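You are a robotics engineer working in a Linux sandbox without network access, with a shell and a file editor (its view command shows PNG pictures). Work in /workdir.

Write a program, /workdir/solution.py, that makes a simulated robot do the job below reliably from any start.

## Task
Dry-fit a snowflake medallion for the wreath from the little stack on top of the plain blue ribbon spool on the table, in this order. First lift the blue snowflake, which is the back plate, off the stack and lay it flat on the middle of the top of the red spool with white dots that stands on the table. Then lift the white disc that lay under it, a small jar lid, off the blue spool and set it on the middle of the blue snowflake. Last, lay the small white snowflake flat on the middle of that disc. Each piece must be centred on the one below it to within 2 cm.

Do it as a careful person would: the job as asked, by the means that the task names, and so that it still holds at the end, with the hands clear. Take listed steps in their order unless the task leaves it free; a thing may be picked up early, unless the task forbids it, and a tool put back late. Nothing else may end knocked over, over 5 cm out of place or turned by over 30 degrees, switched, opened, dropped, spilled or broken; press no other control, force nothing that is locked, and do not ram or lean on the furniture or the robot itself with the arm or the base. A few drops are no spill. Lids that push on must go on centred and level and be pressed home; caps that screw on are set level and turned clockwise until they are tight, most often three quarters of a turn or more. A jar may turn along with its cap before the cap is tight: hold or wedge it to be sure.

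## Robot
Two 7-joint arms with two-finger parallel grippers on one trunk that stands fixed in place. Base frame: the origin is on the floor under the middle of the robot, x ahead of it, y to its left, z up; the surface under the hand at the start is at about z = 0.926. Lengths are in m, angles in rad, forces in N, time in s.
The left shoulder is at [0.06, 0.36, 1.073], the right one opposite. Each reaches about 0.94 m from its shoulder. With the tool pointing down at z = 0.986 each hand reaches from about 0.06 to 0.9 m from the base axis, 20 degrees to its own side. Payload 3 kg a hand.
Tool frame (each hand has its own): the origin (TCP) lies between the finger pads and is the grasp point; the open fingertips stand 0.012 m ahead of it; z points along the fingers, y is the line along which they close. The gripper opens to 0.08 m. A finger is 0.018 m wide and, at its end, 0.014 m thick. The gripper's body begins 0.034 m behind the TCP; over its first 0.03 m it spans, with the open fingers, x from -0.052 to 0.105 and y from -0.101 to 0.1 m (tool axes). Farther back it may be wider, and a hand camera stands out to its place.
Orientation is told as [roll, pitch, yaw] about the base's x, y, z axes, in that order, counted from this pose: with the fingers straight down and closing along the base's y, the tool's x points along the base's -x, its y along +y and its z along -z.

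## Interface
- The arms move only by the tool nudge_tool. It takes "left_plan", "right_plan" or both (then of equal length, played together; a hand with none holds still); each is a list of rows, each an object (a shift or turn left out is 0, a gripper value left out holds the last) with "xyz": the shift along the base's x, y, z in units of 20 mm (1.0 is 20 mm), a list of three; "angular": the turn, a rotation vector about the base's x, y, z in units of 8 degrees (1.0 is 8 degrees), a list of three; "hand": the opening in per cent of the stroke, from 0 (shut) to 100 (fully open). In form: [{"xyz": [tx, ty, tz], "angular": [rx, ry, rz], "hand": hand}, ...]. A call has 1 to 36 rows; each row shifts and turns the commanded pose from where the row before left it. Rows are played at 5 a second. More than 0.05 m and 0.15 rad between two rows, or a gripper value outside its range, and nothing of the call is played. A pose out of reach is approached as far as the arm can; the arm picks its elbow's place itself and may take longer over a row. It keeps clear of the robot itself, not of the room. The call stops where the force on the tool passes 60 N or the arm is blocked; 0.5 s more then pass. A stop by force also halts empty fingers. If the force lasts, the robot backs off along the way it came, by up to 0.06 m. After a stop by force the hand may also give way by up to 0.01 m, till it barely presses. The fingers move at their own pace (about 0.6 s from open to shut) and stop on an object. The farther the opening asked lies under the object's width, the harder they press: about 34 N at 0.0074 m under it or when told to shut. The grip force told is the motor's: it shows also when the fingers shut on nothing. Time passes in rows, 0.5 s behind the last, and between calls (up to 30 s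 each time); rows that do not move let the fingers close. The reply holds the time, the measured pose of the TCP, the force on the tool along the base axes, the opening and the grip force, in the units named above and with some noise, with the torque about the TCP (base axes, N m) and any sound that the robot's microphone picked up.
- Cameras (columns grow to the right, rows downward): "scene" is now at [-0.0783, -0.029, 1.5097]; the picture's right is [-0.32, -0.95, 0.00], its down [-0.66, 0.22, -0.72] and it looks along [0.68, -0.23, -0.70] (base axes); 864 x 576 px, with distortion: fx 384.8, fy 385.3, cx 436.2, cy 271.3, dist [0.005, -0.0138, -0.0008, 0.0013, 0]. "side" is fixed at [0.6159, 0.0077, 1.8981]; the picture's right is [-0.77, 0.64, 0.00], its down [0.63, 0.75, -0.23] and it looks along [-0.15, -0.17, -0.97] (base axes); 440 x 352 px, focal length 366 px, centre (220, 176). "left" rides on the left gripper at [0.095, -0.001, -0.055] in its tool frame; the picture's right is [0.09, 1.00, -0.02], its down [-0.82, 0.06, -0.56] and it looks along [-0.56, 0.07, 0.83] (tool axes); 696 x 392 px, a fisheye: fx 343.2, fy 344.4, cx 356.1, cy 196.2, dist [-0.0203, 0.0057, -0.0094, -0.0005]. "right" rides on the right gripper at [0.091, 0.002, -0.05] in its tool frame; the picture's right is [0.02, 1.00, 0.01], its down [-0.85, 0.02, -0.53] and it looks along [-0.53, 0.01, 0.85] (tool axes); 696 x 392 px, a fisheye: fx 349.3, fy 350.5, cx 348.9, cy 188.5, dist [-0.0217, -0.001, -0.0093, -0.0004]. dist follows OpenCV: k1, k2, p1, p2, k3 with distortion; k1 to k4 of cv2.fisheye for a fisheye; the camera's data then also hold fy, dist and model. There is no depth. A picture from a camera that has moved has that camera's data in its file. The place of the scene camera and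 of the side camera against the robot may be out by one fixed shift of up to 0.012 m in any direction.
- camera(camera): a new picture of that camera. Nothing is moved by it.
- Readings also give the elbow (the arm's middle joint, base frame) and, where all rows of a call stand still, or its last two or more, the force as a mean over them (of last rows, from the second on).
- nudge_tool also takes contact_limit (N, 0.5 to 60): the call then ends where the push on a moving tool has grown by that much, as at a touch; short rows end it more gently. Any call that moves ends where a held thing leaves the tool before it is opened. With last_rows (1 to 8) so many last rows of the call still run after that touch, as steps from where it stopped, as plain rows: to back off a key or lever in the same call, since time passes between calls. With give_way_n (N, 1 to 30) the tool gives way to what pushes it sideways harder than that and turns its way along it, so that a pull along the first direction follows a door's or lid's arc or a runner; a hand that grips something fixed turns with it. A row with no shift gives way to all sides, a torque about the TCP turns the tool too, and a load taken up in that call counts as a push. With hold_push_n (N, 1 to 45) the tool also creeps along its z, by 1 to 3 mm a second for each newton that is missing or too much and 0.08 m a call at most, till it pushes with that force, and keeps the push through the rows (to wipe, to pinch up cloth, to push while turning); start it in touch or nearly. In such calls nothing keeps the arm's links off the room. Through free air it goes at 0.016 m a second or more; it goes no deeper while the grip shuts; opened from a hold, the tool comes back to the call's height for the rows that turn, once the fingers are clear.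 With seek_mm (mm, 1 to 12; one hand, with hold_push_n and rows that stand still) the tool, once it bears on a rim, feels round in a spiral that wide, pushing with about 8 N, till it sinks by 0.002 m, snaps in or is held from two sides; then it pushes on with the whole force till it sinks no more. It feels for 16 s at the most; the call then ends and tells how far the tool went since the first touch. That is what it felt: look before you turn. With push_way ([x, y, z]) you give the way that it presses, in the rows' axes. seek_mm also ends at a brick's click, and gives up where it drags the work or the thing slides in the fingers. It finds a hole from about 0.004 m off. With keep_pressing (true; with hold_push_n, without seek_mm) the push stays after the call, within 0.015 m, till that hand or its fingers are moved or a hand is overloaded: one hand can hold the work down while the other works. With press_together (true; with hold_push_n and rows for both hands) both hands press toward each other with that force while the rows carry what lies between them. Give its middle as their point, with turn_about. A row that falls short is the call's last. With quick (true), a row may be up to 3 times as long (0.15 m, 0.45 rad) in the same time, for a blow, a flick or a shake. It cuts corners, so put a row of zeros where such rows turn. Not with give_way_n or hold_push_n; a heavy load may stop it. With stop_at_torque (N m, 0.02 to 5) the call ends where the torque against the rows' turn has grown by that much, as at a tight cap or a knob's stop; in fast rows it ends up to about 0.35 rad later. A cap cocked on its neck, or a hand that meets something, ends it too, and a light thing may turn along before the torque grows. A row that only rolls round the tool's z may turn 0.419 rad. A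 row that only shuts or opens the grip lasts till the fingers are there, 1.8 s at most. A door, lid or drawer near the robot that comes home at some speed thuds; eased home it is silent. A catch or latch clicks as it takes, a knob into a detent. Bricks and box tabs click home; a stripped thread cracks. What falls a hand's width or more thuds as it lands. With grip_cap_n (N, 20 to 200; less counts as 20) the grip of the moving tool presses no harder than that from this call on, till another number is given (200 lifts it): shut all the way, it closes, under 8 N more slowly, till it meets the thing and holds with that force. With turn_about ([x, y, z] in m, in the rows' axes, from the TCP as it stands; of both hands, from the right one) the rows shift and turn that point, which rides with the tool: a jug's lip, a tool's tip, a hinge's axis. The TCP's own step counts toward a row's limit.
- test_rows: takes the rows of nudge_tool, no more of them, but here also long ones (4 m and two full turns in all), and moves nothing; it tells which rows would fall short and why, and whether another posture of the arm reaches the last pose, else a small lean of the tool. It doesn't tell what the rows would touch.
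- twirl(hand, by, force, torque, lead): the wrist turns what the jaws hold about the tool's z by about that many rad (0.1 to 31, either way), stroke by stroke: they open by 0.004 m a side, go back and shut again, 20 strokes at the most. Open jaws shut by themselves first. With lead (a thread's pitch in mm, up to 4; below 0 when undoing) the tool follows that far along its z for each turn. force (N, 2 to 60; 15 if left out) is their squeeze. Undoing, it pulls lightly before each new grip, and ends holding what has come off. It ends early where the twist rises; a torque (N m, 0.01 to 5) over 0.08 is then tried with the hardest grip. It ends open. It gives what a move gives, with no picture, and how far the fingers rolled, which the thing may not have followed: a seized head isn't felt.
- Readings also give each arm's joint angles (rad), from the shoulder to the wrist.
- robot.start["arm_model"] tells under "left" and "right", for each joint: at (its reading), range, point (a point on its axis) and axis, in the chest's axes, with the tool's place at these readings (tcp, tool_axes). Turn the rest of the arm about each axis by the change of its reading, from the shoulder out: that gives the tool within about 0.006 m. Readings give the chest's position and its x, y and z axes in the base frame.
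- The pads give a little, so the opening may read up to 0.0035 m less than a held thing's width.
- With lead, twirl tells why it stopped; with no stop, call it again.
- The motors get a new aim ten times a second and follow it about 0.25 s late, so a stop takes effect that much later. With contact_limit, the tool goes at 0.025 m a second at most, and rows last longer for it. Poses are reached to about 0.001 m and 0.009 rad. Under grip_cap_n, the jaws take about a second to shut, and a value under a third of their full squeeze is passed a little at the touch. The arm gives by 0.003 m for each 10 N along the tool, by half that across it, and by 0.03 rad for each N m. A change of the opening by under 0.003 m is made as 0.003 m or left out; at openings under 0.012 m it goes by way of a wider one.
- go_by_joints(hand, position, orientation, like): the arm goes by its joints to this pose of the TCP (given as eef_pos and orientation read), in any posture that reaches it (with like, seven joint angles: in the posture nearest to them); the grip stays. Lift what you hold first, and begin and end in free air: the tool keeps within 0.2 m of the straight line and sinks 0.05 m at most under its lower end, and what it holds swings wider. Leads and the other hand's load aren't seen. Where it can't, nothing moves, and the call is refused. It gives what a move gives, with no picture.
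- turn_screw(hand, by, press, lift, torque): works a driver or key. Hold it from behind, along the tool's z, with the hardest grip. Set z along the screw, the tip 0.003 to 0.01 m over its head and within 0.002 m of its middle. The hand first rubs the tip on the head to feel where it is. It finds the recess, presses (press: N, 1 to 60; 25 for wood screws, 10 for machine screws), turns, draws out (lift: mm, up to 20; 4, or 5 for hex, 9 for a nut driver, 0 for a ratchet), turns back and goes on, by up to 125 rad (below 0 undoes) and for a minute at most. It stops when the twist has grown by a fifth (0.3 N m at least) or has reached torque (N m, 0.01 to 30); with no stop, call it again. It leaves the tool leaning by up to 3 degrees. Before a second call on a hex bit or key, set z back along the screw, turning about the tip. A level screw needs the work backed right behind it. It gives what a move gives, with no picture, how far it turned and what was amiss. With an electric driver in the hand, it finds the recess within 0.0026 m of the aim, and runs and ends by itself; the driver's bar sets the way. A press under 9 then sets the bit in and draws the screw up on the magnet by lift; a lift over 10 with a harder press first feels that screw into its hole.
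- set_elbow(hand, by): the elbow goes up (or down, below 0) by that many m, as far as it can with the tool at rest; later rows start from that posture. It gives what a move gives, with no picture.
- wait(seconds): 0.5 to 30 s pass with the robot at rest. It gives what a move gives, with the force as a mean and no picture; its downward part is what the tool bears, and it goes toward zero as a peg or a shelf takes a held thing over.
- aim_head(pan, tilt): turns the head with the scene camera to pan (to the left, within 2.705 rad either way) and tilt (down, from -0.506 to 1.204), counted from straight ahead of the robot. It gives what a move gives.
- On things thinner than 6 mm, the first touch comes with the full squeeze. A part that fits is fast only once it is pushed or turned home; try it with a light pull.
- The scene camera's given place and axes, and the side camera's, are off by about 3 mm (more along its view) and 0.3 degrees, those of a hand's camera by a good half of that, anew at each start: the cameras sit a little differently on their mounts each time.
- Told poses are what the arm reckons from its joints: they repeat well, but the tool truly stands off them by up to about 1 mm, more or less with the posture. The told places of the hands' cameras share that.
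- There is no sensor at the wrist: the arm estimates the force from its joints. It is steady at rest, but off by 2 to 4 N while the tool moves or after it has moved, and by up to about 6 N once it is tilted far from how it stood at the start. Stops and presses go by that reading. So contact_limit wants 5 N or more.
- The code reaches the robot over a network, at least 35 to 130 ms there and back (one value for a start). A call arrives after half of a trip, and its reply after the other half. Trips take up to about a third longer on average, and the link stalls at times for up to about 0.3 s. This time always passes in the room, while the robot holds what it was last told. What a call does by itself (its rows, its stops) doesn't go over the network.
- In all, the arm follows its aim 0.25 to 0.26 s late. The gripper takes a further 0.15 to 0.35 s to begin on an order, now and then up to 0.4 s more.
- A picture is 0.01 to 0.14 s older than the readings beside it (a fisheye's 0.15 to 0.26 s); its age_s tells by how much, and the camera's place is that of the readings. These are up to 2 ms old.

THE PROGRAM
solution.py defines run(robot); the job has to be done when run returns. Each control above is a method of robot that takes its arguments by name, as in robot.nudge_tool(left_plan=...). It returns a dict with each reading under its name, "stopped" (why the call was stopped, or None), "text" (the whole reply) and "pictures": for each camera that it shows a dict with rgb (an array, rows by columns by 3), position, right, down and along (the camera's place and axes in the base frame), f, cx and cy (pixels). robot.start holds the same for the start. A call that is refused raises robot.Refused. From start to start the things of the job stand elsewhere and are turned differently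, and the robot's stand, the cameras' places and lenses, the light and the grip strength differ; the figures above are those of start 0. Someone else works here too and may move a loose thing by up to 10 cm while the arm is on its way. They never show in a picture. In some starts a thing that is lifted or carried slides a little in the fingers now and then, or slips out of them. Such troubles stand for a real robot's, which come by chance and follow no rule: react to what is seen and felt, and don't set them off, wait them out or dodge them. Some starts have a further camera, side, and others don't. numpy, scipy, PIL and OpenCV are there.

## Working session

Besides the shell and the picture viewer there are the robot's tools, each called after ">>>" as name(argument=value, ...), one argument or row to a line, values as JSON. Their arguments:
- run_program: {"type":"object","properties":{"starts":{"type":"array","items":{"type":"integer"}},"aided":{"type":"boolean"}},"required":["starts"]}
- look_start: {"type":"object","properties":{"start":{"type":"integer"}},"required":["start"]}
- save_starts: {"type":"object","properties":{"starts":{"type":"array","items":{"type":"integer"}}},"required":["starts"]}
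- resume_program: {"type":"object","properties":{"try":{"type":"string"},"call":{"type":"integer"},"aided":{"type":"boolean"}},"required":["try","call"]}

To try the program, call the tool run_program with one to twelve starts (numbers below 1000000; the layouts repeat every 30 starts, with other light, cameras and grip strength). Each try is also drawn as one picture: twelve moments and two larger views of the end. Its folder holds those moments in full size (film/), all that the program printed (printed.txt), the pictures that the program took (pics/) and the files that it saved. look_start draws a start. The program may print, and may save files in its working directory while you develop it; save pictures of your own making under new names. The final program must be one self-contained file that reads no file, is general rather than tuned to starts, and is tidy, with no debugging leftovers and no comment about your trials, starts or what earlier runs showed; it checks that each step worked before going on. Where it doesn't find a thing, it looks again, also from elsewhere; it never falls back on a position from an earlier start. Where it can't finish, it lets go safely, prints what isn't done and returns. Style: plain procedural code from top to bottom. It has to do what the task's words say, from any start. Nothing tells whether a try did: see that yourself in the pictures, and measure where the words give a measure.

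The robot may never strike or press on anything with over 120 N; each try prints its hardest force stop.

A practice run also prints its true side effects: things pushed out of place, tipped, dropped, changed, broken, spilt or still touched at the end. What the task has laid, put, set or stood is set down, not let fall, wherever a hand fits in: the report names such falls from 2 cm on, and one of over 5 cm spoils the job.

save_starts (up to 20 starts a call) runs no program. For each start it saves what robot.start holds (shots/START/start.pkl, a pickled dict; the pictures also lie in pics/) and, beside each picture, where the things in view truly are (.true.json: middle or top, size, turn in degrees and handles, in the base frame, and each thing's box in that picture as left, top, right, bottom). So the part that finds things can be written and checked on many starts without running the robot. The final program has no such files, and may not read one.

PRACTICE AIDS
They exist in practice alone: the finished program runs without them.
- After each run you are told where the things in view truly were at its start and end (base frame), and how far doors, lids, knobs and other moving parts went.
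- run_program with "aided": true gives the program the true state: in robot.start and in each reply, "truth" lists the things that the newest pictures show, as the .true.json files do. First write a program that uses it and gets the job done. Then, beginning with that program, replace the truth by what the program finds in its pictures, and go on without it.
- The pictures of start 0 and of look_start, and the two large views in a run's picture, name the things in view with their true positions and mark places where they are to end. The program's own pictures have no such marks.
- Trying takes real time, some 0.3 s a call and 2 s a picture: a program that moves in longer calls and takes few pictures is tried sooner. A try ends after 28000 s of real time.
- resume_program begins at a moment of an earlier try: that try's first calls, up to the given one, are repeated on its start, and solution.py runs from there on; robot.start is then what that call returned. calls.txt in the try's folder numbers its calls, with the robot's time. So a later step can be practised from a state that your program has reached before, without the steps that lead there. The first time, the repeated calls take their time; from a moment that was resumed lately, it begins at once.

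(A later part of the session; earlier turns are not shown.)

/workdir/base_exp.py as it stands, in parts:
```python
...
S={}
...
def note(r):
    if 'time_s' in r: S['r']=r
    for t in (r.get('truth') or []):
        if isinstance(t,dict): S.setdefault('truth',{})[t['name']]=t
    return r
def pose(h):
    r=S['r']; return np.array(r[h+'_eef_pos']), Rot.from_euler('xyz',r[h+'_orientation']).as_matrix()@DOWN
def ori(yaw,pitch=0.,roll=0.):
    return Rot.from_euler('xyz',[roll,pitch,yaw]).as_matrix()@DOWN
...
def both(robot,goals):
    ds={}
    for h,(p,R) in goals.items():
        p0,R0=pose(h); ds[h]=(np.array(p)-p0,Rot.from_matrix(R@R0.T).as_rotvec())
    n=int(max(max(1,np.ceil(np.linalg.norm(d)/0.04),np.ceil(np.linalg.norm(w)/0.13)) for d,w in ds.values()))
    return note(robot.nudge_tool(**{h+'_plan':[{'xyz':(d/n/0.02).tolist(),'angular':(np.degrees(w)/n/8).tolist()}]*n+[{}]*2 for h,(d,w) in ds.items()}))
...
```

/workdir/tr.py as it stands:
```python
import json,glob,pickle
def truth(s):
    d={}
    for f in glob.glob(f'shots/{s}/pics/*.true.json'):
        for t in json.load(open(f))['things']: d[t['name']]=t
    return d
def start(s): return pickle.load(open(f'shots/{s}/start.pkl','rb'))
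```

>>> run_program(
  starts=[27],
)

```text
start 27: the program ran to its end; ended at 44 s after 25 calls; force stops 0; side effects: none; picture: runs/008_start27/film.png
truly, at the start (base frame, m): blue snowflake ornament middle [0.636, 0.082, 1.01], turned -88.0 degrees; spare dotted ribbon spool middle [0.623, -0.187, 0.959], turned 120.0 degrees; white jar lid middle [0.636, 0.082, 1.001], turned -88.0 degrees; white snowflake ornament middle [0.398, -0.037, 0.923], turned -45.0 degrees; spare plain ribbon spool middle [0.636, 0.082, 0.959], turned -88.0 degrees; red hat mesh square middle [0.711, -0.441, 0.949], its own corners [[0.568, -0.406, 0.988], [0.576, -0.492, 1.004], [0.855, -0.473, 1.006], [0.846, -0.379, 0.989]], 55% lying open; wire clip middle [0.747, 0.495, 0.936], turned -101.0 degrees; wire clip jaw middle [0.739, 0.493, 0.931], turned to -0.0 degrees (shut 0.0, open 30.0); wire clip middle [0.739, 0.516, 0.928], turned 75.0 degrees; wire clip jaw middle [0.748, 0.517, 0.928], turned to -0.0 degrees (shut 0.0, open 30.0); cutting mat middle [0.866, 0.198, 0.921], turned -88.0 degrees; left mouse button middle [0.689, 0.57, 0.947], slid to -0.0 (shut 0.0, open 0.001); scroll wheel middle [0.681, 0.584, 0.944], turned to 0.0 degrees (shut 0.0, open 360.0); wire clip middle [0.762, 0.537, 0.928], turned 78.0 degrees; wire clip middle [0.784, 0.524, 0.928], turned 70.0 degrees; wire clip jaw middle [0.771, 0.539, 0.928], turned to -0.0 degrees (shut 0.0, open 30.0)
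truly, at the end (base frame, m): blue snowflake ornament middle [0.636, 0.082, 1.01], turned -88.0 degrees; spare dotted ribbon spool middle [0.623, -0.187, 0.959], turned 120.0 degrees; white jar lid middle [0.636, 0.082, 1.001], turned -88.0 degrees; white snowflake ornament middle [0.398, -0.037, 0.923], turned -45.0 degrees; red hat mesh square middle [0.711, -0.441, 0.949], its own corners [[0.568, -0.406, 0.988], [0.576, -0.492, 1.004], [0.855, -0.473, 1.006], [0.846, -0.379, 0.989]], 55% lying open; left mouse button middle [0.689, 0.57, 0.947], slid to -0.0 (shut 0.0, open 0.001); scroll wheel middle [0.681, 0.584, 0.944], turned to 0.0 degrees (shut 0.0, open 360.0); right mouse button middle [0.685, 0.599, 0.947], slid to -0.0 (shut 0.0, open 0.001); wire clip jaw middle [0.739, 0.493, 0.931], turned to -0.0 degrees (shut 0.0, open 30.0); wire clip middle [0.747, 0.495, 0.936], turned -101.0 degrees
truly, parts that move: wire clip jaw turns from 0 (shut) to 30 (open) degrees: -0 at the start, -0 to -0 on the way, -0 at the end; wire clip jaw turns from 0 (shut) to 30 (open) degrees: -0 at the start, -0 to -0 on the way, -0 at the end; left mouse button slides from 0 (shut) to 1 (open) mm: -0 at the start, -0 to -0 on the way, -0 at the end; scroll wheel turns from 0 (shut) to 360 (open) degrees: 0 at the start, 0 to 0 on the way, 0 at the end; wire clip jaw turns from 0 (shut) to 30 (open) degrees: -0 at the start, -0 to -0 on the way, -0 at the end; right mouse button slides from 0 (shut) to 1 (open) mm: -0 at the start, -0 to -0 on the way, -0 at the end; wire clip jaw turns from 0 (shut) to 30 (open) degrees: -0 at the start, -0 to -0 on the way, -0 at the end
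 err [0.0, -0.0, 0.0] 0.01 q [0.12, -0.1, 0.18, 1.59, 0.02, 1.65, -1.2] E [0.11, -0.34, 1.39] []
r [0.52, 0, 1.36] 1.5 0 err [0.0, 0.0, 0.0] 0.01 q [0.39, 0.29, 0.39, 0.94, -0.12, 1.93, -0.78] E [0.2, -0.27, 1.35] []
r [0.68, 0.05, 1.2] 1.57 0 err [-40.0, -13.0, 39.0] 0.02 q [0.5, 0.77, 0.3, 0.48, -0.22, 1.91, -0.9] E [0.29, -0.2, 1.24] []
r [0.72, 0.06, 1.1] 1.57 0 err [-38.0, -11.0, 65.0] 0.01 q [0.51, 0.92, 0.26, 0.43, -0.22, 1.8, -0.94] E [0.31, -0.19, 1.2] []
r [0.72, 0.06, 1.1] 0.5 0 err [-30.0, -10.0, 46.0] 0.76 q [0.56, 0.87, 0.04, 0.56, -0.02, 1.71, -0.68] E [0.31, -0.2, 1.21] []
r [0.72, 0.06, 1.1] -1.3 0 err [-23.0, -8.0, 33.0] 1.86 q [0.58, 0.94, -0.03, 0.45, 0.02, 1.74, 0.01] E [0.32, -0.19, 1.19] []
r [0.72, 0.06, 1.1] 0.5 0 err [-21.0, -8.0, 28.0] 0.05 q [0.58, 0.97, -0.03, 0.41, 0.02, 1.74, 0.02] E [0.32, -0.19, 1.18] []
r [0.72, 0.15, 1.1] 0.6 -0.25 err [-11.0, -45.0, 12.0] 0.1 q [0.63, 1.03, -0.03, 0.38, 0.02, 1.58, 0.04] E [0.32, -0.18, 1.16] []
r [0.72, 0.15, 1.25] 0.6 -0.25 err [-12.0, -43.0, -134.0] 0.1 q [0.63, 1.01, -0.03, 0.42, 0.02, 1.56, 0.04] E [0.31, -0.18, 1.17] []
r [0.72, 0.15, 1.1] 0.6 -0.25 err [-10.0, -34.0, 11.0] 0.08 q [0.64, 1.0, -0.02, 0.46, 0.01, 1.51, 0.05] E [0.31, -0.18, 1.18] []
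r [0.72, 0.15, 1.1] 0.6 0 err [-10.0, -34.0, 11.0] 0.18 q [0.64, 1.0, -0.02, 0.46, 0.01, 1.51, 0.05] E [0.31, -0.18, 1.18] []
r [0.4, 0, 1.1] 0 0 err [-1.0, -0.0, -1.0] 0.01 q [0.78, -0.18, 0.03, 2.2, 0.0, 1.12, 0.81] E [0.08, -0.34, 1.4] []
r [0.4, 0, 0.98] 1.5 0 err [1.0, 0.0, 0.0] 0.0 q [0.83, -0.03, -0.02, 2.36, 0.0, 0.82, -0.69] E [0.11, -0.31, 1.39] []
r [0.4, 0, 0.98] -1 0 err [-1.0, -0.0, 0.0] 0.01 q [0.75, -0.04, 0.07, 2.36, -0.0, 0.82, 1.82] E [0.11, -0.31, 1.39] []
r [0.36, -0.3, 0.98] -1 0 err [-1.0, 0.0, -1.0] 0.01 q [0.47, -0.68, -0.32, 2.93, -0.25, 0.88, 1.38] E [-0.05, -0.45, 1.37] []
r [0.36, -0.3, 0.98] 1 0 err [1.0, 1.0, 1.0] 0.01 q [0.85, -0.82, -0.73, 2.9, -0.61, 1.01, -0.34] E [-0.02, -0.54, 1.33] []
r [0.5, -0.3, 1.2] 0 0 err [-0.0, -1.0, 0.0] 0.0 q [0.83, -0.45, -0.56, 2.12, -0.24, 1.42, 0.34] E [0.04, -0.44, 1.39] []
{'stopped': None, 'text': 'right hand would fall short: row 2 (row 2: the arm is stretched; short by 0.164 m and 0.0 rad; no clear posture reaches the last pose from here)', 'right hand would fall short': 'row 2 (row 2: the arm is stretched; short by 0.164 m and 0.0 rad; no clear posture reaches the last pose from here)'}
{'stopped': None, 'text': 'every row is in reach', 'every row is in reach': ''}
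```

```bash
cd /workdir; cat runs/008_start27/printed.txt
```

```text
l [0.5, 0.4, 1.3] 0 0 err [-1.0, -0.0, 0.0] 0.0 q [-0.04, -0.33, -0.04, 1.83, -0.01, 1.64, -0.08] E [0.03, 0.36, 1.4] []
r [0.55, -0.3, 1.38] 0 0 err [-0.0, 0.0, 1.0] 0.0 q [0.05, -0.06, 0.06, 1.33, 0.0, 1.87, 0.12] E [0.12, -0.35, 1.39] []
r [0.55, -0.45, 1.38] 0 0.35 err [-0.0, 0.0, 1.0] 0.0 q [-0.12, 0.48, -0.07, 0.48, -0.05, 2.53, -0.23] E [0.28, -0.39, 1.32] []
r [0.55, -0.2, 1.38] 0 0.35 err [-0.0, -60.0, -2.0] 0.0 q [0.14, 0.48, 0.06, 0.48, 0.07, 2.52, 0.24] E [0.28, -0.33, 1.32] []
r [0.55, -0.03, 1.38] 0 0.35 err [-1.0, -212.0, -4.0] 0.01 q [0.15, 0.49, 0.11, 0.48, 0.06, 2.52, 0.31] E [0.28, -0.32, 1.31] []
r [0.55, -0.2, 1.3] 0 0 err [-1.0, -0.0, -1.0] 0.01 q [0.06, -0.1, 0.24, 1.59, 0.02, 1.66, 0.3] E [0.11, -0.34, 1.4] []
r [0.55, -0.2, 1.3] 1.5 0 err [0.0, -0.0, 0.0] 0.01 q [0.12, -0.1, 0.18, 1.59, 0.02, 1.65, -1.2] E [0.11, -0.34, 1.39] []
r [0.52, 0, 1.36] 1.5 0 err [0.0, 0.0, 0.0] 0.01 q [0.39, 0.29, 0.39, 0.94, -0.12, 1.93, -0.78] E [0.2, -0.27, 1.35] []
r [0.68, 0.05, 1.2] 1.57 0 err [-40.0, -13.0, 39.0] 0.02 q [0.5, 0.77, 0.3, 0.48, -0.22, 1.91, -0.9] E [0.29, -0.2, 1.24] []
r [0.72, 0.06, 1.1] 1.57 0 err [-38.0, -11.0, 65.0] 0.01 q [0.51, 0.92, 0.26, 0.43, -0.22, 1.8, -0.94] E [0.31, -0.19, 1.2] []
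r [0.72, 0.06, 1.1] 0.5 0 err [-30.0, -10.0, 46.0] 0.76 q [0.56, 0.87, 0.04, 0.56, -0.02, 1.71, -0.68] E [0.31, -0.2, 1.21] []
r [0.72, 0.06, 1.1] -1.3 0 err [-23.0, -8.0, 33.0] 1.86 q [0.58, 0.94, -0.03, 0.45, 0.02, 1.74, 0.01] E [0.32, -0.19, 1.19] []
r [0.72, 0.06, 1.1] 0.5 0 err [-21.0, -8.0, 28.0] 0.05 q [0.58, 0.97, -0.03, 0.41, 0.02, 1.74, 0.02] E [0.32, -0.19, 1.18] []
r [0.72, 0.15, 1.1] 0.6 -0.25 err [-11.0, -45.0, 12.0] 0.1 q [0.63, 1.03, -0.03, 0.38, 0.02, 1.58, 0.04] E [0.32, -0.18, 1.16] []
r [0.72, 0.15, 1.25] 0.6 -0.25 err [-12.0, -43.0, -134.0] 0.1 q [0.63, 1.01, -0.03, 0.42, 0.02, 1.56, 0.04] E [0.31, -0.18, 1.17] []
r [0.72, 0.15, 1.1] 0.6 -0.25 err [-10.0, -34.0, 11.0] 0.08 q [0.64, 1.0, -0.02, 0.46, 0.01, 1.51, 0.05] E [0.31, -0.18, 1.18] []
r [0.72, 0.15, 1.1] 0.6 0 err [-10.0, -34.0, 11.0] 0.18 q [0.64, 1.0, -0.02, 0.46, 0.01, 1.51, 0.05] E [0.31, -0.18, 1.18] []
r [0.4, 0, 1.1] 0 0 err [-1.0, -0.0, -1.0] 0.01 q [0.78, -0.18, 0.03, 2.2, 0.0, 1.12, 0.81] E [0.08, -0.34, 1.4] []
r [0.4, 0, 0.98] 1.5 0 err [1.0, 0.0, 0.0] 0.0 q [0.83, -0.03, -0.02, 2.36, 0.0, 0.82, -0.69] E [0.11, -0.31, 1.39] []
r [0.4, 0, 0.98] -1 0 err [-1.0, -0.0, 0.0] 0.01 q [0.75, -0.04, 0.07, 2.36, -0.0, 0.82, 1.82] E [0.11, -0.31, 1.39] []
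r [0.36, -0.3, 0.98] -1 0 err [-1.0, 0.0, -1.0] 0.01 q [0.47, -0.68, -0.32, 2.93, -0.25, 0.88, 1.38] E [-0.05, -0.45, 1.37] []
r [0.36, -0.3, 0.98] 1 0 err [1.0, 1.0, 1.0] 0.01 q [0.85, -0.82, -0.73, 2.9, -0.61, 1.01, -0.34] E [-0.02, -0.54, 1.33] []
r [0.5, -0.3, 1.2] 0 0 err [-0.0, -1.0, 0.0] 0.0 q [0.83, -0.45, -0.56, 2.12, -0.24, 1.42, 0.34] E [0.04, -0.44, 1.39] []
{'stopped': None, 'text': 'right hand would fall short: row 2 (row 2: the arm is stretched; short by 0.164 m and 0.0 rad; no clear posture reaches the last pose from here)', 'right hand would fall short': 'row 2 (row 2: the arm is stretched; short by 0.164 m and 0.0 rad; no clear posture reaches the last pose from here)'}
{'stopped': None, 'text': 'every row is in reach', 'every row is in reach': ''}
```

```bash
cd /workdir
cat > kin.py <<'E'
import numpy as np
def unit(v): return v/np.linalg.norm(v,axis=-1,keepdims=True)
def axes(P):
    P=np.asarray(P,float); c,s,cl,sl=np.cos(P[...,3]),np.sin(P[...,3]),np.cos(P[...,4]),np.sin(P[...,4])
    return np.stack([np.stack([-c*cl,-s*cl,sl],-1),np.stack([-s,c,0*c],-1),np.stack([-c*sl,-s*sl,-cl],-1)],-2)
def posture(side,P):
    P=np.asarray(P,float); A=axes(P); z=A[...,2,:]; S=np.array([0.06,0.36*side,1.073])
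    knuckle=P[...,:3]-0.207*z; fore=knuckle-S; up=np.array([0,0,1.])
    for _ in range(3):
        out=unit(fore-z*(fore*z).sum(-1,keepdims=True)); W=knuckle-0.088*out
        d=np.linalg.norm(W-S,axis=-1,keepdims=True); a=(W-S)/d; b=unit(up-a*a[...,2:])
        t=np.clip((d*d+0.3266**2-0.3928**2)/(2*d),-0.3266,0.3266); hh=np.sqrt(0.3266**2-t*t); E=S+a*t+b*hh
        ang=np.arctan2(hh,d-t)+0.2116; fore=a*np.cos(ang)-b*np.sin(ang)
    q7=-side*np.arctan2((out*A[...,1,:]).sum(-1),-(out*A[...,0,:]).sum(-1))
    return d[...,0],E,W,q7,np.arccos((fore*z).sum(-1))
if __name__=='__main__':
    for s,p in [(-1,[0.52,0,1.36,1.5,0]),(-1,[0.4,0,0.98,-1,0]),(1,[0.5,0.4,1.3,0,0]),(-1,[0.55,-0.45,1.38,0,.35]),(-1,[0.36,-0.3,0.98,1,0])]+[(-1,[0.54,y,z,-1.3,0.5]) for y in(-0.52,-0.3,-0.08) for z in (1.25,1.4)]:
        print(s,p,[np.round(v,3).tolist() for v in posture(s,p)])
E
python3 kin.py
```

```text
-1 [0.52, 0, 1.36, 1.5, 0] [0.7, [0.191, -0.258, 1.354], [0.451, -0.054, 1.567], -0.836, 1.931]
-1 [0.4, 0, 0.98, -1, 0] [0.423, [0.109, -0.308, 1.392], [0.34, -0.064, 1.187], 1.814, 0.811]
1 [0.5, 0.4, 1.3, 0, 0] [0.56, [0.036, 0.358, 1.399], [0.412, 0.392, 1.507], -0.091, 1.638]
-1 [0.55, -0.45, 1.38, 0, 0.35] [0.719, [0.278, -0.392, 1.314], [0.54, -0.431, 1.604], -0.214, 2.534]
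-1 [0.36, -0.3, 0.98, 1, 0] [0.246, [-0.065, -0.385, 1.374], [0.274, -0.317, 1.187], -0.803, 0.864]
-1 [0.54, -0.52, 1.25, -1.3, 0.5] [0.619, [0.147, -0.406, 1.384], [0.488, -0.587, 1.458], 0.884, 1.886]
-1 [0.54, -0.52, 1.4, -1.3, 0.5] [0.717, [0.233, -0.462, 1.331], [0.481, -0.607, 1.599], 1.153, 2.414]
-1 [0.54, -0.3, 1.25, -1.3, 0.5] [0.562, [0.091, -0.362, 1.398], [0.48, -0.394, 1.445], 1.239, 1.655]
-1 [0.54, -0.3, 1.4, -1.3, 0.5] [0.666, [0.143, -0.369, 1.389], [0.48, -0.407, 1.588], 1.415, 2.034]
-1 [0.54, -0.08, 1.25, -1.3, 0.5] [0.575, [0.116, -0.339, 1.394], [0.483, -0.202, 1.43], 1.607, 1.424]
-1 [0.54, -0.08, 1.4, -1.3, 0.5] [0.674, [0.164, -0.325, 1.381], [0.488, -0.214, 1.573], 1.781, 1.806]
```

```bash
cd /workdir; cat base_exp.py > solution.py; cat >> solution.py <<'E'
def run(robot):
    note(robot.start)
    z=min(1.38,(pose('left')[0][2]+pose('right')[0][2])/2+0.16)
    both(robot,{h:([min(0.54,pose(h)[0][0]),pose(h)[0][1],z],pose(h)[1]) for h in ['left','right']})
    for i in range(8):
        g={'left':([0.52,0.05+0.06*i,z],ori(1.3,0.45)),'right':([0.52,-0.47+0.06*i,z],ori(-1.3,0.45))}
        r=both(robot,g)
        e=max(np.abs(pose(h)[0]-g[h][0]).max() for h in g)
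        if e>0.003: print(i,e)
        for h in g: note(robot.camera(camera=h))
    json.dump(S['truth'],open('truth.json','w'))
E
```

```text
(no output)
```

>>> run_program(
  starts=[2,3,12,13,15,18,24,9],
  aided=true,
)

```text
start 2: the program ran to its end; ended at 16 s after 25 calls; force stops 0; side effects: none; picture: runs/009_start2/film.png
truly, at the start (base frame, m): blue snowflake ornament middle [0.69, 0.026, 1.064], turned -96.0 degrees; spare dotted ribbon spool middle [0.642, -0.23, 1.01], turned 52.0 degrees; white jar lid middle [0.69, 0.026, 1.055], turned -96.0 degrees; white snowflake ornament middle [0.4, -0.281, 0.972], turned -20.0 degrees; white mesh roll middle [0.472, -0.458, 1.114], turned -139.0 degrees; red hat mesh square middle [0.691, -0.497, 0.998], its own corners [[0.556, -0.442, 1.036], [0.552, -0.528, 1.052], [0.827, -0.547, 1.055], [0.831, -0.455, 1.037]], 55% lying open; spare plain ribbon spool middle [0.69, 0.026, 1.01], turned -96.0 degrees; mesh square middle [0.715, -0.684, 0.998], its own corners [[0.576, -0.639, 1.036], [0.578, -0.725, 1.052], [0.854, -0.725, 1.055], [0.852, -0.633, 1.037]], 54% lying open
truly, at the end (base frame, m): blue snowflake ornament middle [0.69, 0.026, 1.064], turned -96.0 degrees; spare dotted ribbon spool middle [0.642, -0.23, 1.01], turned 52.0 degrees; white jar lid middle [0.69, 0.026, 1.055], turned -96.0 degrees; white snowflake ornament middle [0.4, -0.281, 0.972], turned -20.0 degrees; spare plain ribbon spool middle [0.69, 0.026, 1.01], turned -96.0 degrees

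start 3: the program ran to its end; ended at 17 s after 25 calls; force stops 0; side effects: none; picture: runs/009_start3/film.png
truly, at the start (base frame, m): blue snowflake ornament middle [0.692, -0.093, 0.821], turned -94.0 degrees; spare dotted ribbon spool middle [0.776, -0.16, 0.843], turned 173.0 degrees; white jar lid middle [0.699, -0.062, 0.816], turned -96.0 degrees; white snowflake ornament middle [0.512, -0.191, 0.81], turned -99.0 degrees; red mesh roll middle [0.424, -0.407, 0.935], turned -48.0 degrees; glue bottle middle [0.569, 0.029, 0.891], turned -110.0 degrees; spare plain ribbon spool middle [0.707, 0.008, 0.843], turned -96.0 degrees; red hat mesh square middle [0.703, -0.463, 0.834], its own corners [[0.581, -0.413, 0.868], [0.577, -0.489, 0.883], [0.825, -0.509, 0.885], [0.829, -0.427, 0.869]], 54% lying open; wire clip middle [0.859, 0.356, 0.822], turned -110.0 degrees; wire clip jaw middle [0.852, 0.356, 0.818], turned to -0.0 degrees (shut 0.0, open 30.0); left mouse button middle [0.82, 0.43, 0.833], slid to -0.0 (shut 0.0, open 0.001); wire clip middle [0.855, 0.376, 0.816], turned 66.0 degrees; wire clip jaw middle [0.864, 0.376, 0.816], turned to -0.0 degrees (shut 0.0, open 30.0); scroll wheel middle [0.815, 0.443, 0.83], turned to 0.0 degrees (shut 0.0, open 360.0); right mouse button middle [0.82, 0.456, 0.833], slid to -0.0 (shut 0.0, open 0.001); cutting mat middle [0.925, 0.079, 0.809], turned -96.0 degrees
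truly, at the end (base frame, m): blue snowflake ornament middle [0.692, -0.093, 0.821], turned -94.0 degrees; spare dotted ribbon spool middle [0.776, -0.16, 0.843], turned 173.0 degrees; white jar lid middle [0.699, -0.062, 0.816], turned -96.0 degrees; white snowflake ornament middle [0.512, -0.191, 0.81], turned -99.0 degrees; glue bottle middle [0.569, 0.029, 0.891], turned -110.0 degrees
truly, parts that move: wire clip jaw turns from 0 (shut) to 30 (open) degrees: -0 at the start, -0 to -0 on the way, -0 at the end; left mouse button slides from 0 (shut) to 1 (open) mm: -0 at the start, -0 to -0 on the way, -0 at the end; wire clip jaw turns from 0 (shut) to 30 (open) degrees: -0 at the start, -0 to -0 on the way, -0 at the end; scroll wheel turns from 0 (shut) to 360 (open) degrees: 0 at the start, 0 to 0 on the way, 0 at the end; right mouse button slides from 0 (shut) to 1 (open) mm: -0 at the start, -0 to -0 on the way, -0 at the end

start 12: the program ran to its end; ended at 17 s after 25 calls; force stops 0; side effects: none; picture: runs/009_start12/film.png
truly, at the start (base frame, m): blue snowflake ornament middle [0.691, 0.088, 0.823], turned -89.0 degrees; spare dotted ribbon spool middle [0.671, 0.012, 0.841], turned -16.0 degrees; white jar lid middle [0.689, 0.099, 0.815], turned -85.0 degrees; white snowflake ornament middle [0.426, -0.125, 0.809], turned 126.0 degrees; glue bottle middle [0.534, 0.204, 0.89], turned -32.0 degrees; funnel middle [0.549, -0.304, 0.865], turned -28.0 degrees; spare plain ribbon spool middle [0.683, 0.169, 0.841], turned -85.0 degrees; red hat mesh square middle [0.768, -0.288, 0.833], its own corners [[0.641, -0.262, 0.867], [0.651, -0.336, 0.881], [0.895, -0.31, 0.883], [0.884, -0.229, 0.868]], 54%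 lying open; wire clip jaw middle [0.758, 0.534, 0.817], turned to -0.0 degrees (shut 0.0, open 30.0); wire clip middle [0.765, 0.536, 0.821], turned -100.0 degrees; left mouse button middle [0.713, 0.6, 0.831], slid to -0.0 (shut 0.0, open 0.001); wire clip middle [0.758, 0.554, 0.815], turned 77.0 degrees; wire clip jaw middle [0.766, 0.556, 0.815], turned to -0.0 degrees (shut 0.0, open 30.0); scroll wheel middle [0.706, 0.612, 0.829], turned to 0.0 degrees (shut 0.0, open 360.0); cutting mat middle [0.881, 0.279, 0.809], turned -85.0 degrees; right mouse button middle [0.708, 0.625, 0.831], slid to -0.0 (shut 0.0, open 0.001)
truly, at the end (base frame, m): blue snowflake ornament middle [0.691, 0.088, 0.823], turned -89.0 degrees; spare dotted ribbon spool middle [0.671, 0.012, 0.841], turned -16.0 degrees; white jar lid middle [0.689, 0.099, 0.815], turned -85.0 degrees; white snowflake ornament middle [0.426, -0.125, 0.809], turned 126.0 degrees; glue bottle middle [0.534, 0.204, 0.89], turned -32.0 degrees; left mouse button middle [0.713, 0.6, 0.831], slid to -0.0 (shut 0.0, open 0.001)
truly, parts that move: wire clip jaw turns from 0 (shut) to 30 (open) degrees: -0 at the start, -0 to -0 on the way, -0 at the end; left mouse button slides from 0 (shut) to 1 (open) mm: -0 at the start, -0 to -0 on the way, -0 at the end; wire clip jaw turns from 0 (shut) to 30 (open) degrees: -0 at the start, -0 to -0 on the way, -0 at the end; scroll wheel turns from 0 (shut) to 360 (open) degrees: 0 at the start, 0 to 0 on the way, 0 at the end; right mouse button slides from 0 (shut) to 1 (open) mm: -0 at the start, -0 to -0 on the way, -0 at the end

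start 13: the program ran to its end; ended at 16 s after 25 calls; force stops 0; side effects: none; picture: runs/009_start13/film.png
truly, at the start (base frame, m): blue snowflake ornament middle [0.7, 0.145, 0.918], turned -90.0 degrees; spare dotted ribbon spool middle [0.788, -0.11, 0.871], turned 54.0 degrees; white jar lid middle [0.7, 0.145, 0.91], turned -90.0 degrees; white snowflake ornament middle [0.55, -0.059, 0.839], turned 174.0 degrees; white mesh roll middle [0.556, 0.201, 0.968], turned -159.0 degrees; spare plain ribbon spool middle [0.7, 0.145, 0.871], turned -90.0 degrees; red hat mesh square middle [0.749, -0.331, 0.863], its own corners [[0.621, -0.294, 0.897], [0.625, -0.371, 0.912], [0.877, -0.364, 0.914], [0.873, -0.281, 0.898]], 54% lying open
truly, at the end (base frame, m): blue snowflake ornament middle [0.7, 0.145, 0.918], turned -90.0 degrees; spare dotted ribbon spool middle [0.788, -0.11, 0.871], turned 54.0 degrees; white jar lid middle [0.7, 0.145, 0.91], turned -90.0 degrees; white snowflake ornament middle [0.55, -0.059, 0.839], turned 174.0 degrees; white mesh roll middle [0.556, 0.201, 0.968], turned -159.0 degrees

start 15: the program ran to its end; ended at 16 s after 25 calls; force stops 0; side effects: none; picture: runs/009_start15/film.png
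truly, at the start (base frame, m): blue snowflake ornament middle [0.702, 0.006, 0.807], turned -100.0 degrees; spare dotted ribbon spool middle [0.666, -0.152, 0.83], turned -138.0 degrees; white jar lid middle [0.694, 0.049, 0.804], turned -87.0 degrees; white snowflake ornament middle [0.541, -0.176, 0.798], turned -94.0 degrees; spare plain ribbon spool middle [0.69, 0.119, 0.83], turned -87.0 degrees; red hat mesh square middle [0.759, -0.338, 0.822], its own corners [[0.634, -0.308, 0.855], [0.641, -0.382, 0.869], [0.884, -0.364, 0.872], [0.877, -0.284, 0.856]], 54% lying open; wire clip jaw middle [0.778, 0.479, 0.806], turned to -0.0 degrees (shut 0.0, open 30.0); wire clip middle [0.785, 0.48, 0.81], turned -101.0 degrees; wire clip middle [0.778, 0.498, 0.803], turned 75.0 degrees; left mouse button middle [0.734, 0.545, 0.82], slid to -0.0 (shut 0.0, open 0.001); wire clip jaw middle [0.786, 0.5, 0.803], turned to -0.0 degrees (shut 0.0, open 30.0); scroll wheel middle [0.727, 0.557, 0.817], turned to 0.0 degrees (shut 0.0, open 360.0); cutting mat middle [0.891, 0.222, 0.797], turned -87.0 degrees; right mouse button middle [0.73, 0.571, 0.82], slid to -0.0 (shut 0.0, open 0.001); wire clip middle [0.798, 0.517, 0.803], turned 78.0 degrees; wire clip jaw middle [0.806, 0.519, 0.803], turned to -0.0 degrees (shut 0.0, open 30.0)
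truly, at the end (base frame, m): blue snowflake ornament middle [0.702, 0.006, 0.807], turned -100.0 degrees; spare dotted ribbon spool middle [0.666, -0.152, 0.83], turned -138.0 degrees; white jar lid middle [0.694, 0.049, 0.804], turned -87.0 degrees; white snowflake ornament middle [0.541, -0.176, 0.798], turned -94.0 degrees; spare plain ribbon spool middle [0.69, 0.119, 0.83], turned -87.0 degrees; left mouse button middle [0.734, 0.545, 0.82], slid to -0.0 (shut 0.0, open 0.001); scroll wheel middle [0.727, 0.557, 0.817], turned to 0.0 degrees (shut 0.0, open 360.0); right mouse button middle [0.73, 0.571, 0.82], slid to -0.0 (shut 0.0, open 0.001)
truly, parts that move: wire clip jaw turns from 0 (shut) to 30 (open) degrees: -0 at the start, -0 to -0 on the way, -0 at the end; left mouse button slides from 0 (shut) to 1 (open) mm: -0 at the start, -0 to -0 on the way, -0 at the end; wire clip jaw turns from 0 (shut) to 30 (open) degrees: -0 at the start, -0 to -0 on the way, -0 at the end; scroll wheel turns from 0 (shut) to 360 (open) degrees: 0 at the start, 0 to 0 on the way, 0 at the end; right mouse button slides from 0 (shut) to 1 (open) mm: -0 at the start, -0 to -0 on the way, -0 at the end; wire clip jaw turns from 0 (shut) to 30 (open) degrees: -0 at the start, -0 to -0 on the way, -0 at the end

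start 18: the program ran to its end; ended at 17 s after 25 calls; force stops 0; side effects: none; picture: runs/009_start18/film.png
truly, at the start (base frame, m): blue snowflake ornament middle [0.726, 0.038, 0.83], turned -76.0 degrees; spare dotted ribbon spool middle [0.701, -0.031, 0.849], turned -83.0 degrees; white jar lid middle [0.729, 0.047, 0.822], turned -85.0 degrees; white snowflake ornament middle [0.516, 0.007, 0.817], turned 156.0 degrees; spare plain ribbon spool middle [0.723, 0.117, 0.849], turned -85.0 degrees; red hat mesh square middle [0.81, -0.348, 0.841], its own corners [[0.68, -0.322, 0.875], [0.69, -0.398, 0.889], [0.939, -0.371, 0.892], [0.928, -0.288, 0.876]], 54% lying open; wire clip jaw middle [0.799, 0.488, 0.824], turned to -0.0 degrees (shut 0.0, open 30.0); wire clip middle [0.806, 0.49, 0.829], turned -99.0 degrees; cutting mat middle [0.924, 0.229, 0.816], turned -85.0 degrees
truly, at the end (base frame, m): blue snowflake ornament middle [0.726, 0.038, 0.83], turned -76.0 degrees; spare dotted ribbon spool middle [0.701, -0.031, 0.849], turned -83.0 degrees; white jar lid middle [0.729, 0.047, 0.822], turned -85.0 degrees; white snowflake ornament middle [0.516, 0.007, 0.817], turned 156.0 degrees
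truly, parts that move: wire clip jaw turns from 0 (shut) to 30 (open) degrees: -0 at the start, -0 to -0 on the way, -0 at the end

start 24: the program ran to its end; ended at 16 s after 25 calls; force stops 0; side effects: none; picture: runs/009_start24/film.png
truly, at the start (base frame, m): blue snowflake ornament middle [0.709, 0.081, 0.902], turned -95.0 degrees; spare dotted ribbon spool middle [0.772, -0.216, 0.856], turned -104.0 degrees; white jar lid middle [0.709, 0.081, 0.894], turned -95.0 degrees; white snowflake ornament middle [0.501, -0.026, 0.823], turned 63.0 degrees; red mesh roll middle [0.542, -0.185, 0.939], turned 58.0 degrees; glue bottle middle [0.581, 0.2, 0.905], turned -122.0 degrees; red hat mesh square middle [0.714, -0.398, 0.847], its own corners [[0.589, -0.349, 0.882], [0.586, -0.427, 0.897], [0.838, -0.443, 0.899], [0.842, -0.359, 0.883]], 54% lying open; spare plain ribbon spool middle [0.709, 0.081, 0.856], turned -95.0 degrees; mesh petal middle [0.925, -0.119, 0.846], its own corners [[0.935, -0.043, 0.842], [0.908, -0.189, 0.851], [0.917, -0.191, 0.856], [0.941, -0.045, 0.842]], 61% lying open; mesh square middle [0.737, -0.57, 0.847], its own corners [[0.609, -0.53, 0.882], [0.612, -0.607, 0.897], [0.865, -0.606, 0.899], [0.862, -0.522, 0.883]], 54% lying open; mesh petal middle [0.95, -0.167, 0.849], its own corners [[0.945, -0.107, 0.852], [0.941, -0.241, 0.85], [0.954, -0.241, 0.857], [0.958, -0.107, 0.858]], 62% lying open; wire clip middle [0.858, 0.438, 0.835], turned -109.0 degrees; wire clip jaw middle [0.851, 0.438, 0.831], turned to -0.0 degrees (shut 0.0, open 30.0); mesh petal middle [0.984, -0.215, 0.837], its own corners [[0.967, -0.151, 0.843], [0.99, -0.296, 0.839], [1.003, -0.294, 0.841], [0.98, -0.15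, 0.846]], 66% lying open; left mouse button middle [0.816, 0.513, 0.846], slid to -0.0 (shut 0.0, open 0.001)
truly, at the end (base frame, m): blue snowflake ornament middle [0.709, 0.081, 0.902], turned -95.0 degrees; spare dotted ribbon spool middle [0.772, -0.216, 0.856], turned -104.0 degrees; white jar lid middle [0.709, 0.081, 0.894], turned -95.0 degrees; white snowflake ornament middle [0.501, -0.026, 0.823], turned 63.0 degrees; red mesh roll middle [0.542, -0.185, 0.939], turned 58.0 degrees
truly, parts that move: wire clip jaw turns from 0 (shut) to 30 (open) degrees: -0 at the start, -0 to -0 on the way, -0 at the end; left mouse button slides from 0 (shut) to 1 (open) mm: -0 at the start, -0 to -0 on the way, -0 at the end

start 9: the program ran to its end; ended at 16 s after 25 calls; force stops 0; side effects: none; picture: runs/009_start9/film.png
truly, at the start (base frame, m): blue snowflake ornament middle [0.694, 0.135, 0.918], turned -90.0 degrees; spare dotted ribbon spool middle [0.761, -0.029, 0.871], turned 3.0 degrees; white jar lid middle [0.694, 0.135, 0.91], turned -90.0 degrees; white snowflake ornament middle [0.535, -0.127, 0.838], turned -144.0 degrees; glue bottle middle [0.522, 0.274, 0.921], turned -91.0 degrees; spare plain ribbon spool middle [0.694, 0.135, 0.871], turned -90.0 degrees; funnel middle [0.508, -0.335, 0.897], turned 54.0 degrees; wire clip jaw middle [0.801, 0.506, 0.846], turned to -0.0 degrees (shut 0.0, open 30.0); red hat mesh square middle [0.746, -0.344, 0.862], its own corners [[0.616, -0.307, 0.897], [0.621, -0.385, 0.912], [0.875, -0.376, 0.914], [0.87, -0.292, 0.898]], 54% lying open; wire clip middle [0.808, 0.508, 0.85], turned -103.0 degrees; left mouse button middle [0.758, 0.578, 0.86], slid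 to -0.0 (shut 0.0, open 0.001); wire clip middle [0.801, 0.527, 0.843], turned 73.0 degrees; scroll wheel middle [0.752, 0.591, 0.858], turned to 0.0 degrees (shut 0.0, open 360.0); wire clip jaw middle [0.81, 0.528, 0.843], turned to -0.0 degrees (shut 0.0, open 30.0); right mouse button middle [0.755, 0.604, 0.86], slid to -0.0 (shut 0.0, open 0.001); cutting mat middle [0.907, 0.234, 0.837], turned -90.0 degrees
truly, at the end (base frame, m): blue snowflake ornament middle [0.694, 0.135, 0.918], turned -90.0 degrees; spare dotted ribbon spool middle [0.761, -0.029, 0.871], turned 3.0 degrees; white jar lid middle [0.694, 0.135, 0.91], turned -90.0 degrees; white snowflake ornament middle [0.535, -0.127, 0.838], turned -144.0 degrees; glue bottle middle [0.522, 0.274, 0.921], turned -91.0 degrees
truly, parts that move: wire clip jaw turns from 0 (shut) to 30 (open) degrees: -0 at the start, -0 to -0 on the way, -0 at the end; left mouse button slides from 0 (shut) to 1 (open) mm: -0 at the start, -0 to -0 on the way, -0 at the end; scroll wheel turns from 0 (shut) to 360 (open) degrees: 0 at the start, 0 to 0 on the way, 0 at the end; wire clip jaw turns from 0 (shut) to 30 (open) degrees: -0 at the start, -0 to -0 on the way, -0 at the end; right mouse button slides from 0 (shut) to 1 (open) mm: -0 at the start, -0 to -0 on the way, -0 at the end
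```

```bash
cd /workdir; cat > p1_vision.py <<'E'
"""Stack the blue snowflake, the jar lid and the white snowflake on the red dotted spool.

Both hand cameras first sweep over the table. That gives a height map of what stands in the
way and the places of the spools. Each piece is then measured from close by, gripped, set
down by touch and measured again where it lies.

A hand pose is [x, y, z, yaw, lean]: the TCP, the turn about the vertical, and the lean about
the line along which the fingers close (above zero it lifts the hand's camera).
"""
import itertools

import cv2
import numpy as np
from scipy import ndimage, optimize
from scipy.spatial.transform import Rotation

SIDE = {"left": 1, "right": -1}
UP = np.array([0.0, 0.0, 1.0])
AREA_LOW, AREA_HIGH = np.array([0.2, -0.7]), np.array([1.0, 0.7])
CELL = 0.01

STROKE = 0.08
TIP = 0.012

RADII = {"spool": (0.044, 0.058), "lid": (0.0205, 0.0275), "flake": (0.030, 0.039)}
THICKNESS = {"lid": 0.51, "flake": 0.12}  # as a share of the radius


class Stuck(Exception):
    """A step can't be carried out as planned."""


def unit(v):
    return v / np.linalg.norm(v, axis=-1, keepdims=True)


def grid(*values):
    return np.array(list(itertools.product(*values)), float)


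def apart(a, b):
    """Level distance between points."""
    return np.linalg.norm(np.asarray(a)[..., :2] - np.asarray(b)[..., :2], axis=-1)


def wrap(angle, period=2 * np.pi):
    return (angle + period / 2) % period - period / 2


# ---------------------------------------------------------------- pictures

def lens(view, x, y, z):
    """Pixels of points given in the axes of a hand's fisheye camera."""
    k = view["dist"]
    r = np.hypot(x, y) + 1e-12
    t = np.minimum(np.arctan2(r, z), 1.3)
    t2 = t * t
    scale = t * (1 + t2 * (k[0] + t2 * (k[1] + t2 * (k[2] + t2 * k[3])))) / r
    return np.stack([view["f"] * x * scale + view["cx"], view["fy"] * y * scale + view["cy"]], -1)


def project(view, points):
    p = np.asarray(points, float) - view["position"]
    return lens(view, p @ view["right"], p @ view["down"], p @ view["along"])


def free_pixels(view, tcp, axes, opening):
    """Mask of the pixels that show neither a finger nor the rim of the lens."""
    rows, cols = view["rgb"].shape[:2]
    mask = np.zeros((rows, cols), np.uint8)
    cv2.circle(mask, (int(view["cx"]), int(view["cy"])), int(0.47 * cols), 1, -1)
    mask[:2], mask[-2:] = 0, 0
    for sign in (-1, 1):
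        finger = np.vstack([grid((-0.011, 0.011), (-0.002, 0.016), (0.014,)),
                            grid((-0.013, 0.013), (-0.002, 0.030), (-0.02, -0.036))])
        finger[:, 1] = sign * (finger[:, 1] + opening / 2)
        corners = project(view, tcp + finger @ axes).astype(np.int32)
        cv2.fillConvexPoly(mask, cv2.convexHull(corners), 0)
    return mask


def sample(view, points):
    """Colours at a 2-D array of points, and which of them the picture shows."""
    pixels = project(view, points).astype(np.float32)
    rgb = cv2.remap(view["rgb"].astype(np.float32), pixels, None, cv2.INTER_LINEAR,
                    borderMode=cv2.BORDER_REPLICATE)
    return rgb, cv2.remap(view["free"], pixels, None, cv2.INTER_NEAREST) > 0


def level_grid(low, high, z, step):
    x, y = np.meshgrid(np.arange(low[0], high[0], step), np.arange(low[1], high[1], step), indexing="ij")
    return np.stack([x, y, np.full_like(x, z)], -1)


# ---------------------------------------------------------------- heights by stereo

def stereo_points(a, b):
    """Points in space from two pictures taken side by side."""
    focal, rows, cols = 260.0, 640, 600
    base = b["position"] - a["position"]
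    ex = unit(base)
    ez = unit(ex * ex[2] - UP)
    v, u = np.mgrid[:rows, :cols]
    rays = (u[..., None] - 0.58 * cols) * ex + (v[..., None] - rows / 2) * np.cross(ez, ex) + focal * ez
    images, seen = [], []
    for view in (a, b):
        rgb, ok = sample(view, view["position"] + rays)
        rgb = cv2.GaussianBlur(16 * np.sqrt(rgb), (0, 0), 0.8)
        images.append((rgb * ok[..., None]).astype(np.uint8))
        seen.append(ndimage.minimum_filter(ok, 11))
    matcher = cv2.StereoSGBM_create(16, 112, 7, P1=600, P2=3000, disp12MaxDiff=1, preFilterCap=31,
                                    uniquenessRatio=15, speckleWindowSize=60, speckleRange=1)
    shift = matcher.compute(*images) / 16.0
    detail = np.abs(cv2.Sobel(images[0], cv2.CV_32F, 1, 0)).max(-1) / 8
    partner = np.clip(u - shift, 0, cols - 1).astype(int)
    good = (shift > 16) & seen[0] & seen[1][v, partner] & (detail > 2.0)
    return a["position"] + rays[good] * (np.linalg.norm(base) / shift[good])[:, None]


def table_level(clouds):
    """The height at which most of the points over the work area lie."""
    points = np.vstack(clouds)
    z = points[((points[:, :2] > AREA_LOW + 0.15) & (points[:, :2] < AREA_HIGH - 0.15)).all(1), 2]
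    counts, edges = np.histogram(z, np.arange(0.6, 1.2, 0.002))
    peak = edges[np.argmax(ndimage.uniform_filter1d(counts, 5))]
    return float(np.median(z[np.abs(z - peak) < 0.012]))


def height_map(clouds, table):
    """Height over the table of each cell, as far as several stereo pairs agree on it."""
    shape = (*np.round((AREA_HIGH - AREA_LOW) / CELL).astype(int), 34)
    span = [*zip(AREA_LOW, AREA_HIGH), (table, table + shape[2] * CELL)]
    filled, votes = np.zeros(shape, bool), np.zeros(shape, int)
    for cloud in clouds:
        hit = np.histogramdd(cloud, shape, span)[0] >= 3
        filled |= hit
        votes += ndimage.maximum_filter(hit, 3)
    filled &= votes >= 2
    labels, count = ndimage.label(ndimage.maximum_filter(filled, (3, 3, 5)))
    sizes = ndimage.sum(filled, labels, np.arange(count + 1))
    filled &= sizes[labels] >= 10
    heights = (filled * (np.arange(shape[2]) + 1) * CELL).max(-1)
    return ndimage.grey_closing(heights, 5)
E
cat > off.py <<'E'
import glob,json,pickle,numpy as np,cv2
from tr import *
import p1_vision as V
def survey_views(run,s):
    st=start(s); out={}
    for h in ['left','right']:
        m=V.free_pixels(st['pictures'][h],np.array(st[h+'_eef_pos']),np.diag([-1.,1,-1]),0.08); out[h]=[]
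        for f in sorted(glob.glob(f'runs/{run}_start{s}/pics/*_{h}.png'))[1:]:
            v={k:(np.array(x) if isinstance(x,list) else x) for k,x in json.load(open(f[:-3]+'json')).items()}
            v['rgb']=cv2.imread(f)[:,:,::-1].copy(); v['free']=m; out[h].append(v)
    return out,json.load(open(f'runs/{run}_start{s}/truth.json'))
E
cat > t1.py <<'E'
from off import *
import time
ims=[]
for s in [2,3,12,13,15,18,24,9]:
    vs,T=survey_views('009',s); t=time.time()
    cl=[V.stereo_points(a,b) for h in vs for a,b in zip(vs[h],vs[h][1:])]
    tz=V.table_level(cl); H=V.height_map(cl,tz)
    print(s,round(time.time()-t,1),'table err',round(tz-T['white snowflake ornament']['foot_top_z'][0],4))
    im=cv2.applyColorMap((np.clip(H/0.32,0,1)*255).astype(np.uint8),cv2.COLORMAP_TURBO); im=cv2.resize(im,None,fx=4,fy=4,interpolation=0)
    for n in ['glue bottle','funnel','white mesh roll','red mesh roll','spare plain ribbon spool','spare dotted ribbon spool','white snowflake ornament']:
        if n in T:
            c=(np.array(T[n]['centre'][:2])-V.AREA_LOW)/0.01; cv2.circle(im,(int(c[1]*4),int(c[0]*4)),int(T[n]['size'][0]*200),(255,255,255),1)
            i,j=c.astype(int)
            if 'sp' not in n and 'snow' not in n: print('    ',n,T[n]['size'][2],H[max(0,i-5):i+6,j-5:j+6].max())
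    cv2.putText(im,str(s),(4,20),0,0.7,(255,255,255),2); ims.append(im)
cv2.imwrite('pics/m.png',np.vstack([np.hstack(ims[i:i+2]) for i in range(0,8,2)]))
E
python3 t1.py
```

```text
2 2.4 table err 0.0019
     white mesh roll 0.287 0.29
3 2.3 table err -0.0001
     glue bottle 0.166 0.16
     red mesh roll 0.254 0.27
12 2.3 table err 0.0015
     glue bottle 0.164 0.16
     funnel 0.115 0.12
13 2.3 table err 0.0039
     white mesh roll 0.263 0.28
15 2.2 table err 0.0045
18 2.3 table err 0.0079
24 2.3 table err 0.0048
     glue bottle 0.169 0.17
     red mesh roll 0.237 0.25
9 2.2 table err 0.0036
     glue bottle 0.17 0.18
     funnel 0.121 0.13
```

View /workdir/pics/m.png

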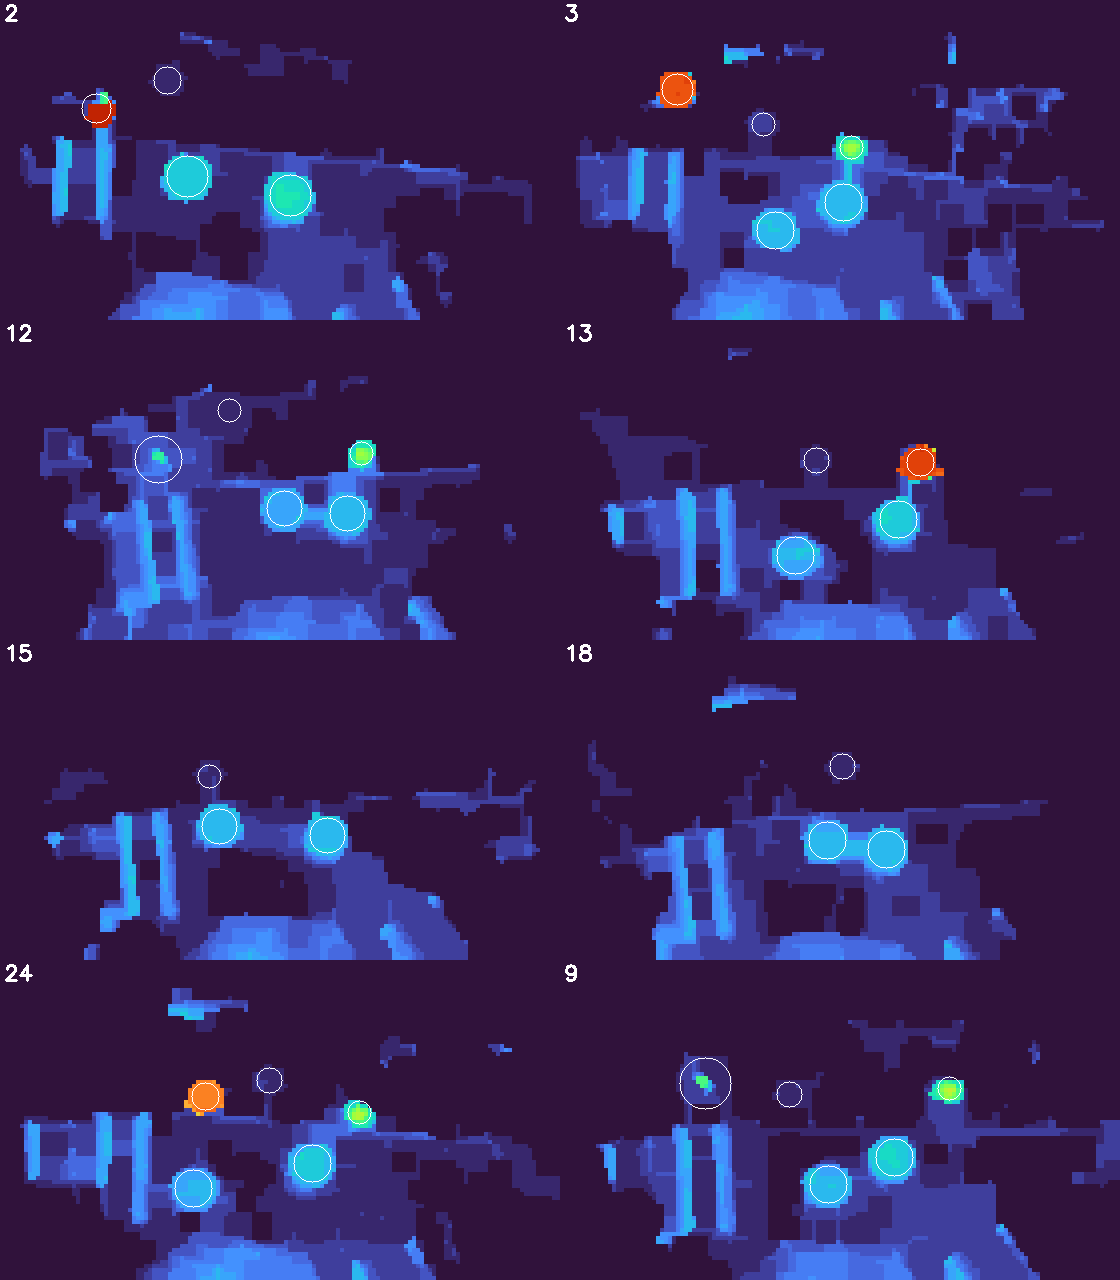

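```bash
cd /workdir; cat > t2.py <<'E'
from off import *
f='runs/004_start0/pics/004_right.png'
v={k:(np.array(x) if isinstance(x,list) else x) for k,x in json.load(open(f[:-3]+'json')).items()}
v['rgb']=cv2.imread(f)[:,:,::-1].copy(); v['free']=np.ones((392,696),np.uint8)
g=V.level_grid([0.458-0.05,-0.315-0.05],[0.458+0.05,-0.315+0.05],0.930,0.0002)
rgb,ok=V.sample(v,g); m=rgb.mean(-1)>95
c=g[m].mean(0); print(c); p=(g[...,0]-c[0])+1j*(g[...,1]-c[1])
yaw=np.angle((p[m]**6).sum())/6; print(np.degrees(yaw)); p=p*np.exp(-1j*yaw)
a=np.abs(V.wrap(np.angle(p),np.pi/3)); q=np.abs(p)*np.exp(1j*a)
def model(x):
    R,w,r0,ang,L,w2=x; z=q/R
    d1=np.maximum(z.real-1,z.imag-w); t=(z-r0)*np.exp(-1j*ang); d2=np.maximum(np.maximum(t.real-L,-t.real),np.abs(t.imag)-w2)
    return 1/(1+np.exp(np.clip(np.minimum(d1,d2)/0.004,-30,30)))
from scipy.optimize import least_squares
r=least_squares(lambda x:(model(x)-m).ravel(),[0.0365,0.073,0.55,0.87,0.32,0.06],x_scale=[0.001,.01,.01,.02,.01,.01]); print(r.x,r.cost/m.sum())
E
python3 t2.py
```

```text
[ 0.45787531 -0.31460092  0.93      ]
4.754365541040367
[0.03683174 0.07719767 0.54757421 0.87428857 0.3207354  0.06197754] 0.01861879370254874
```

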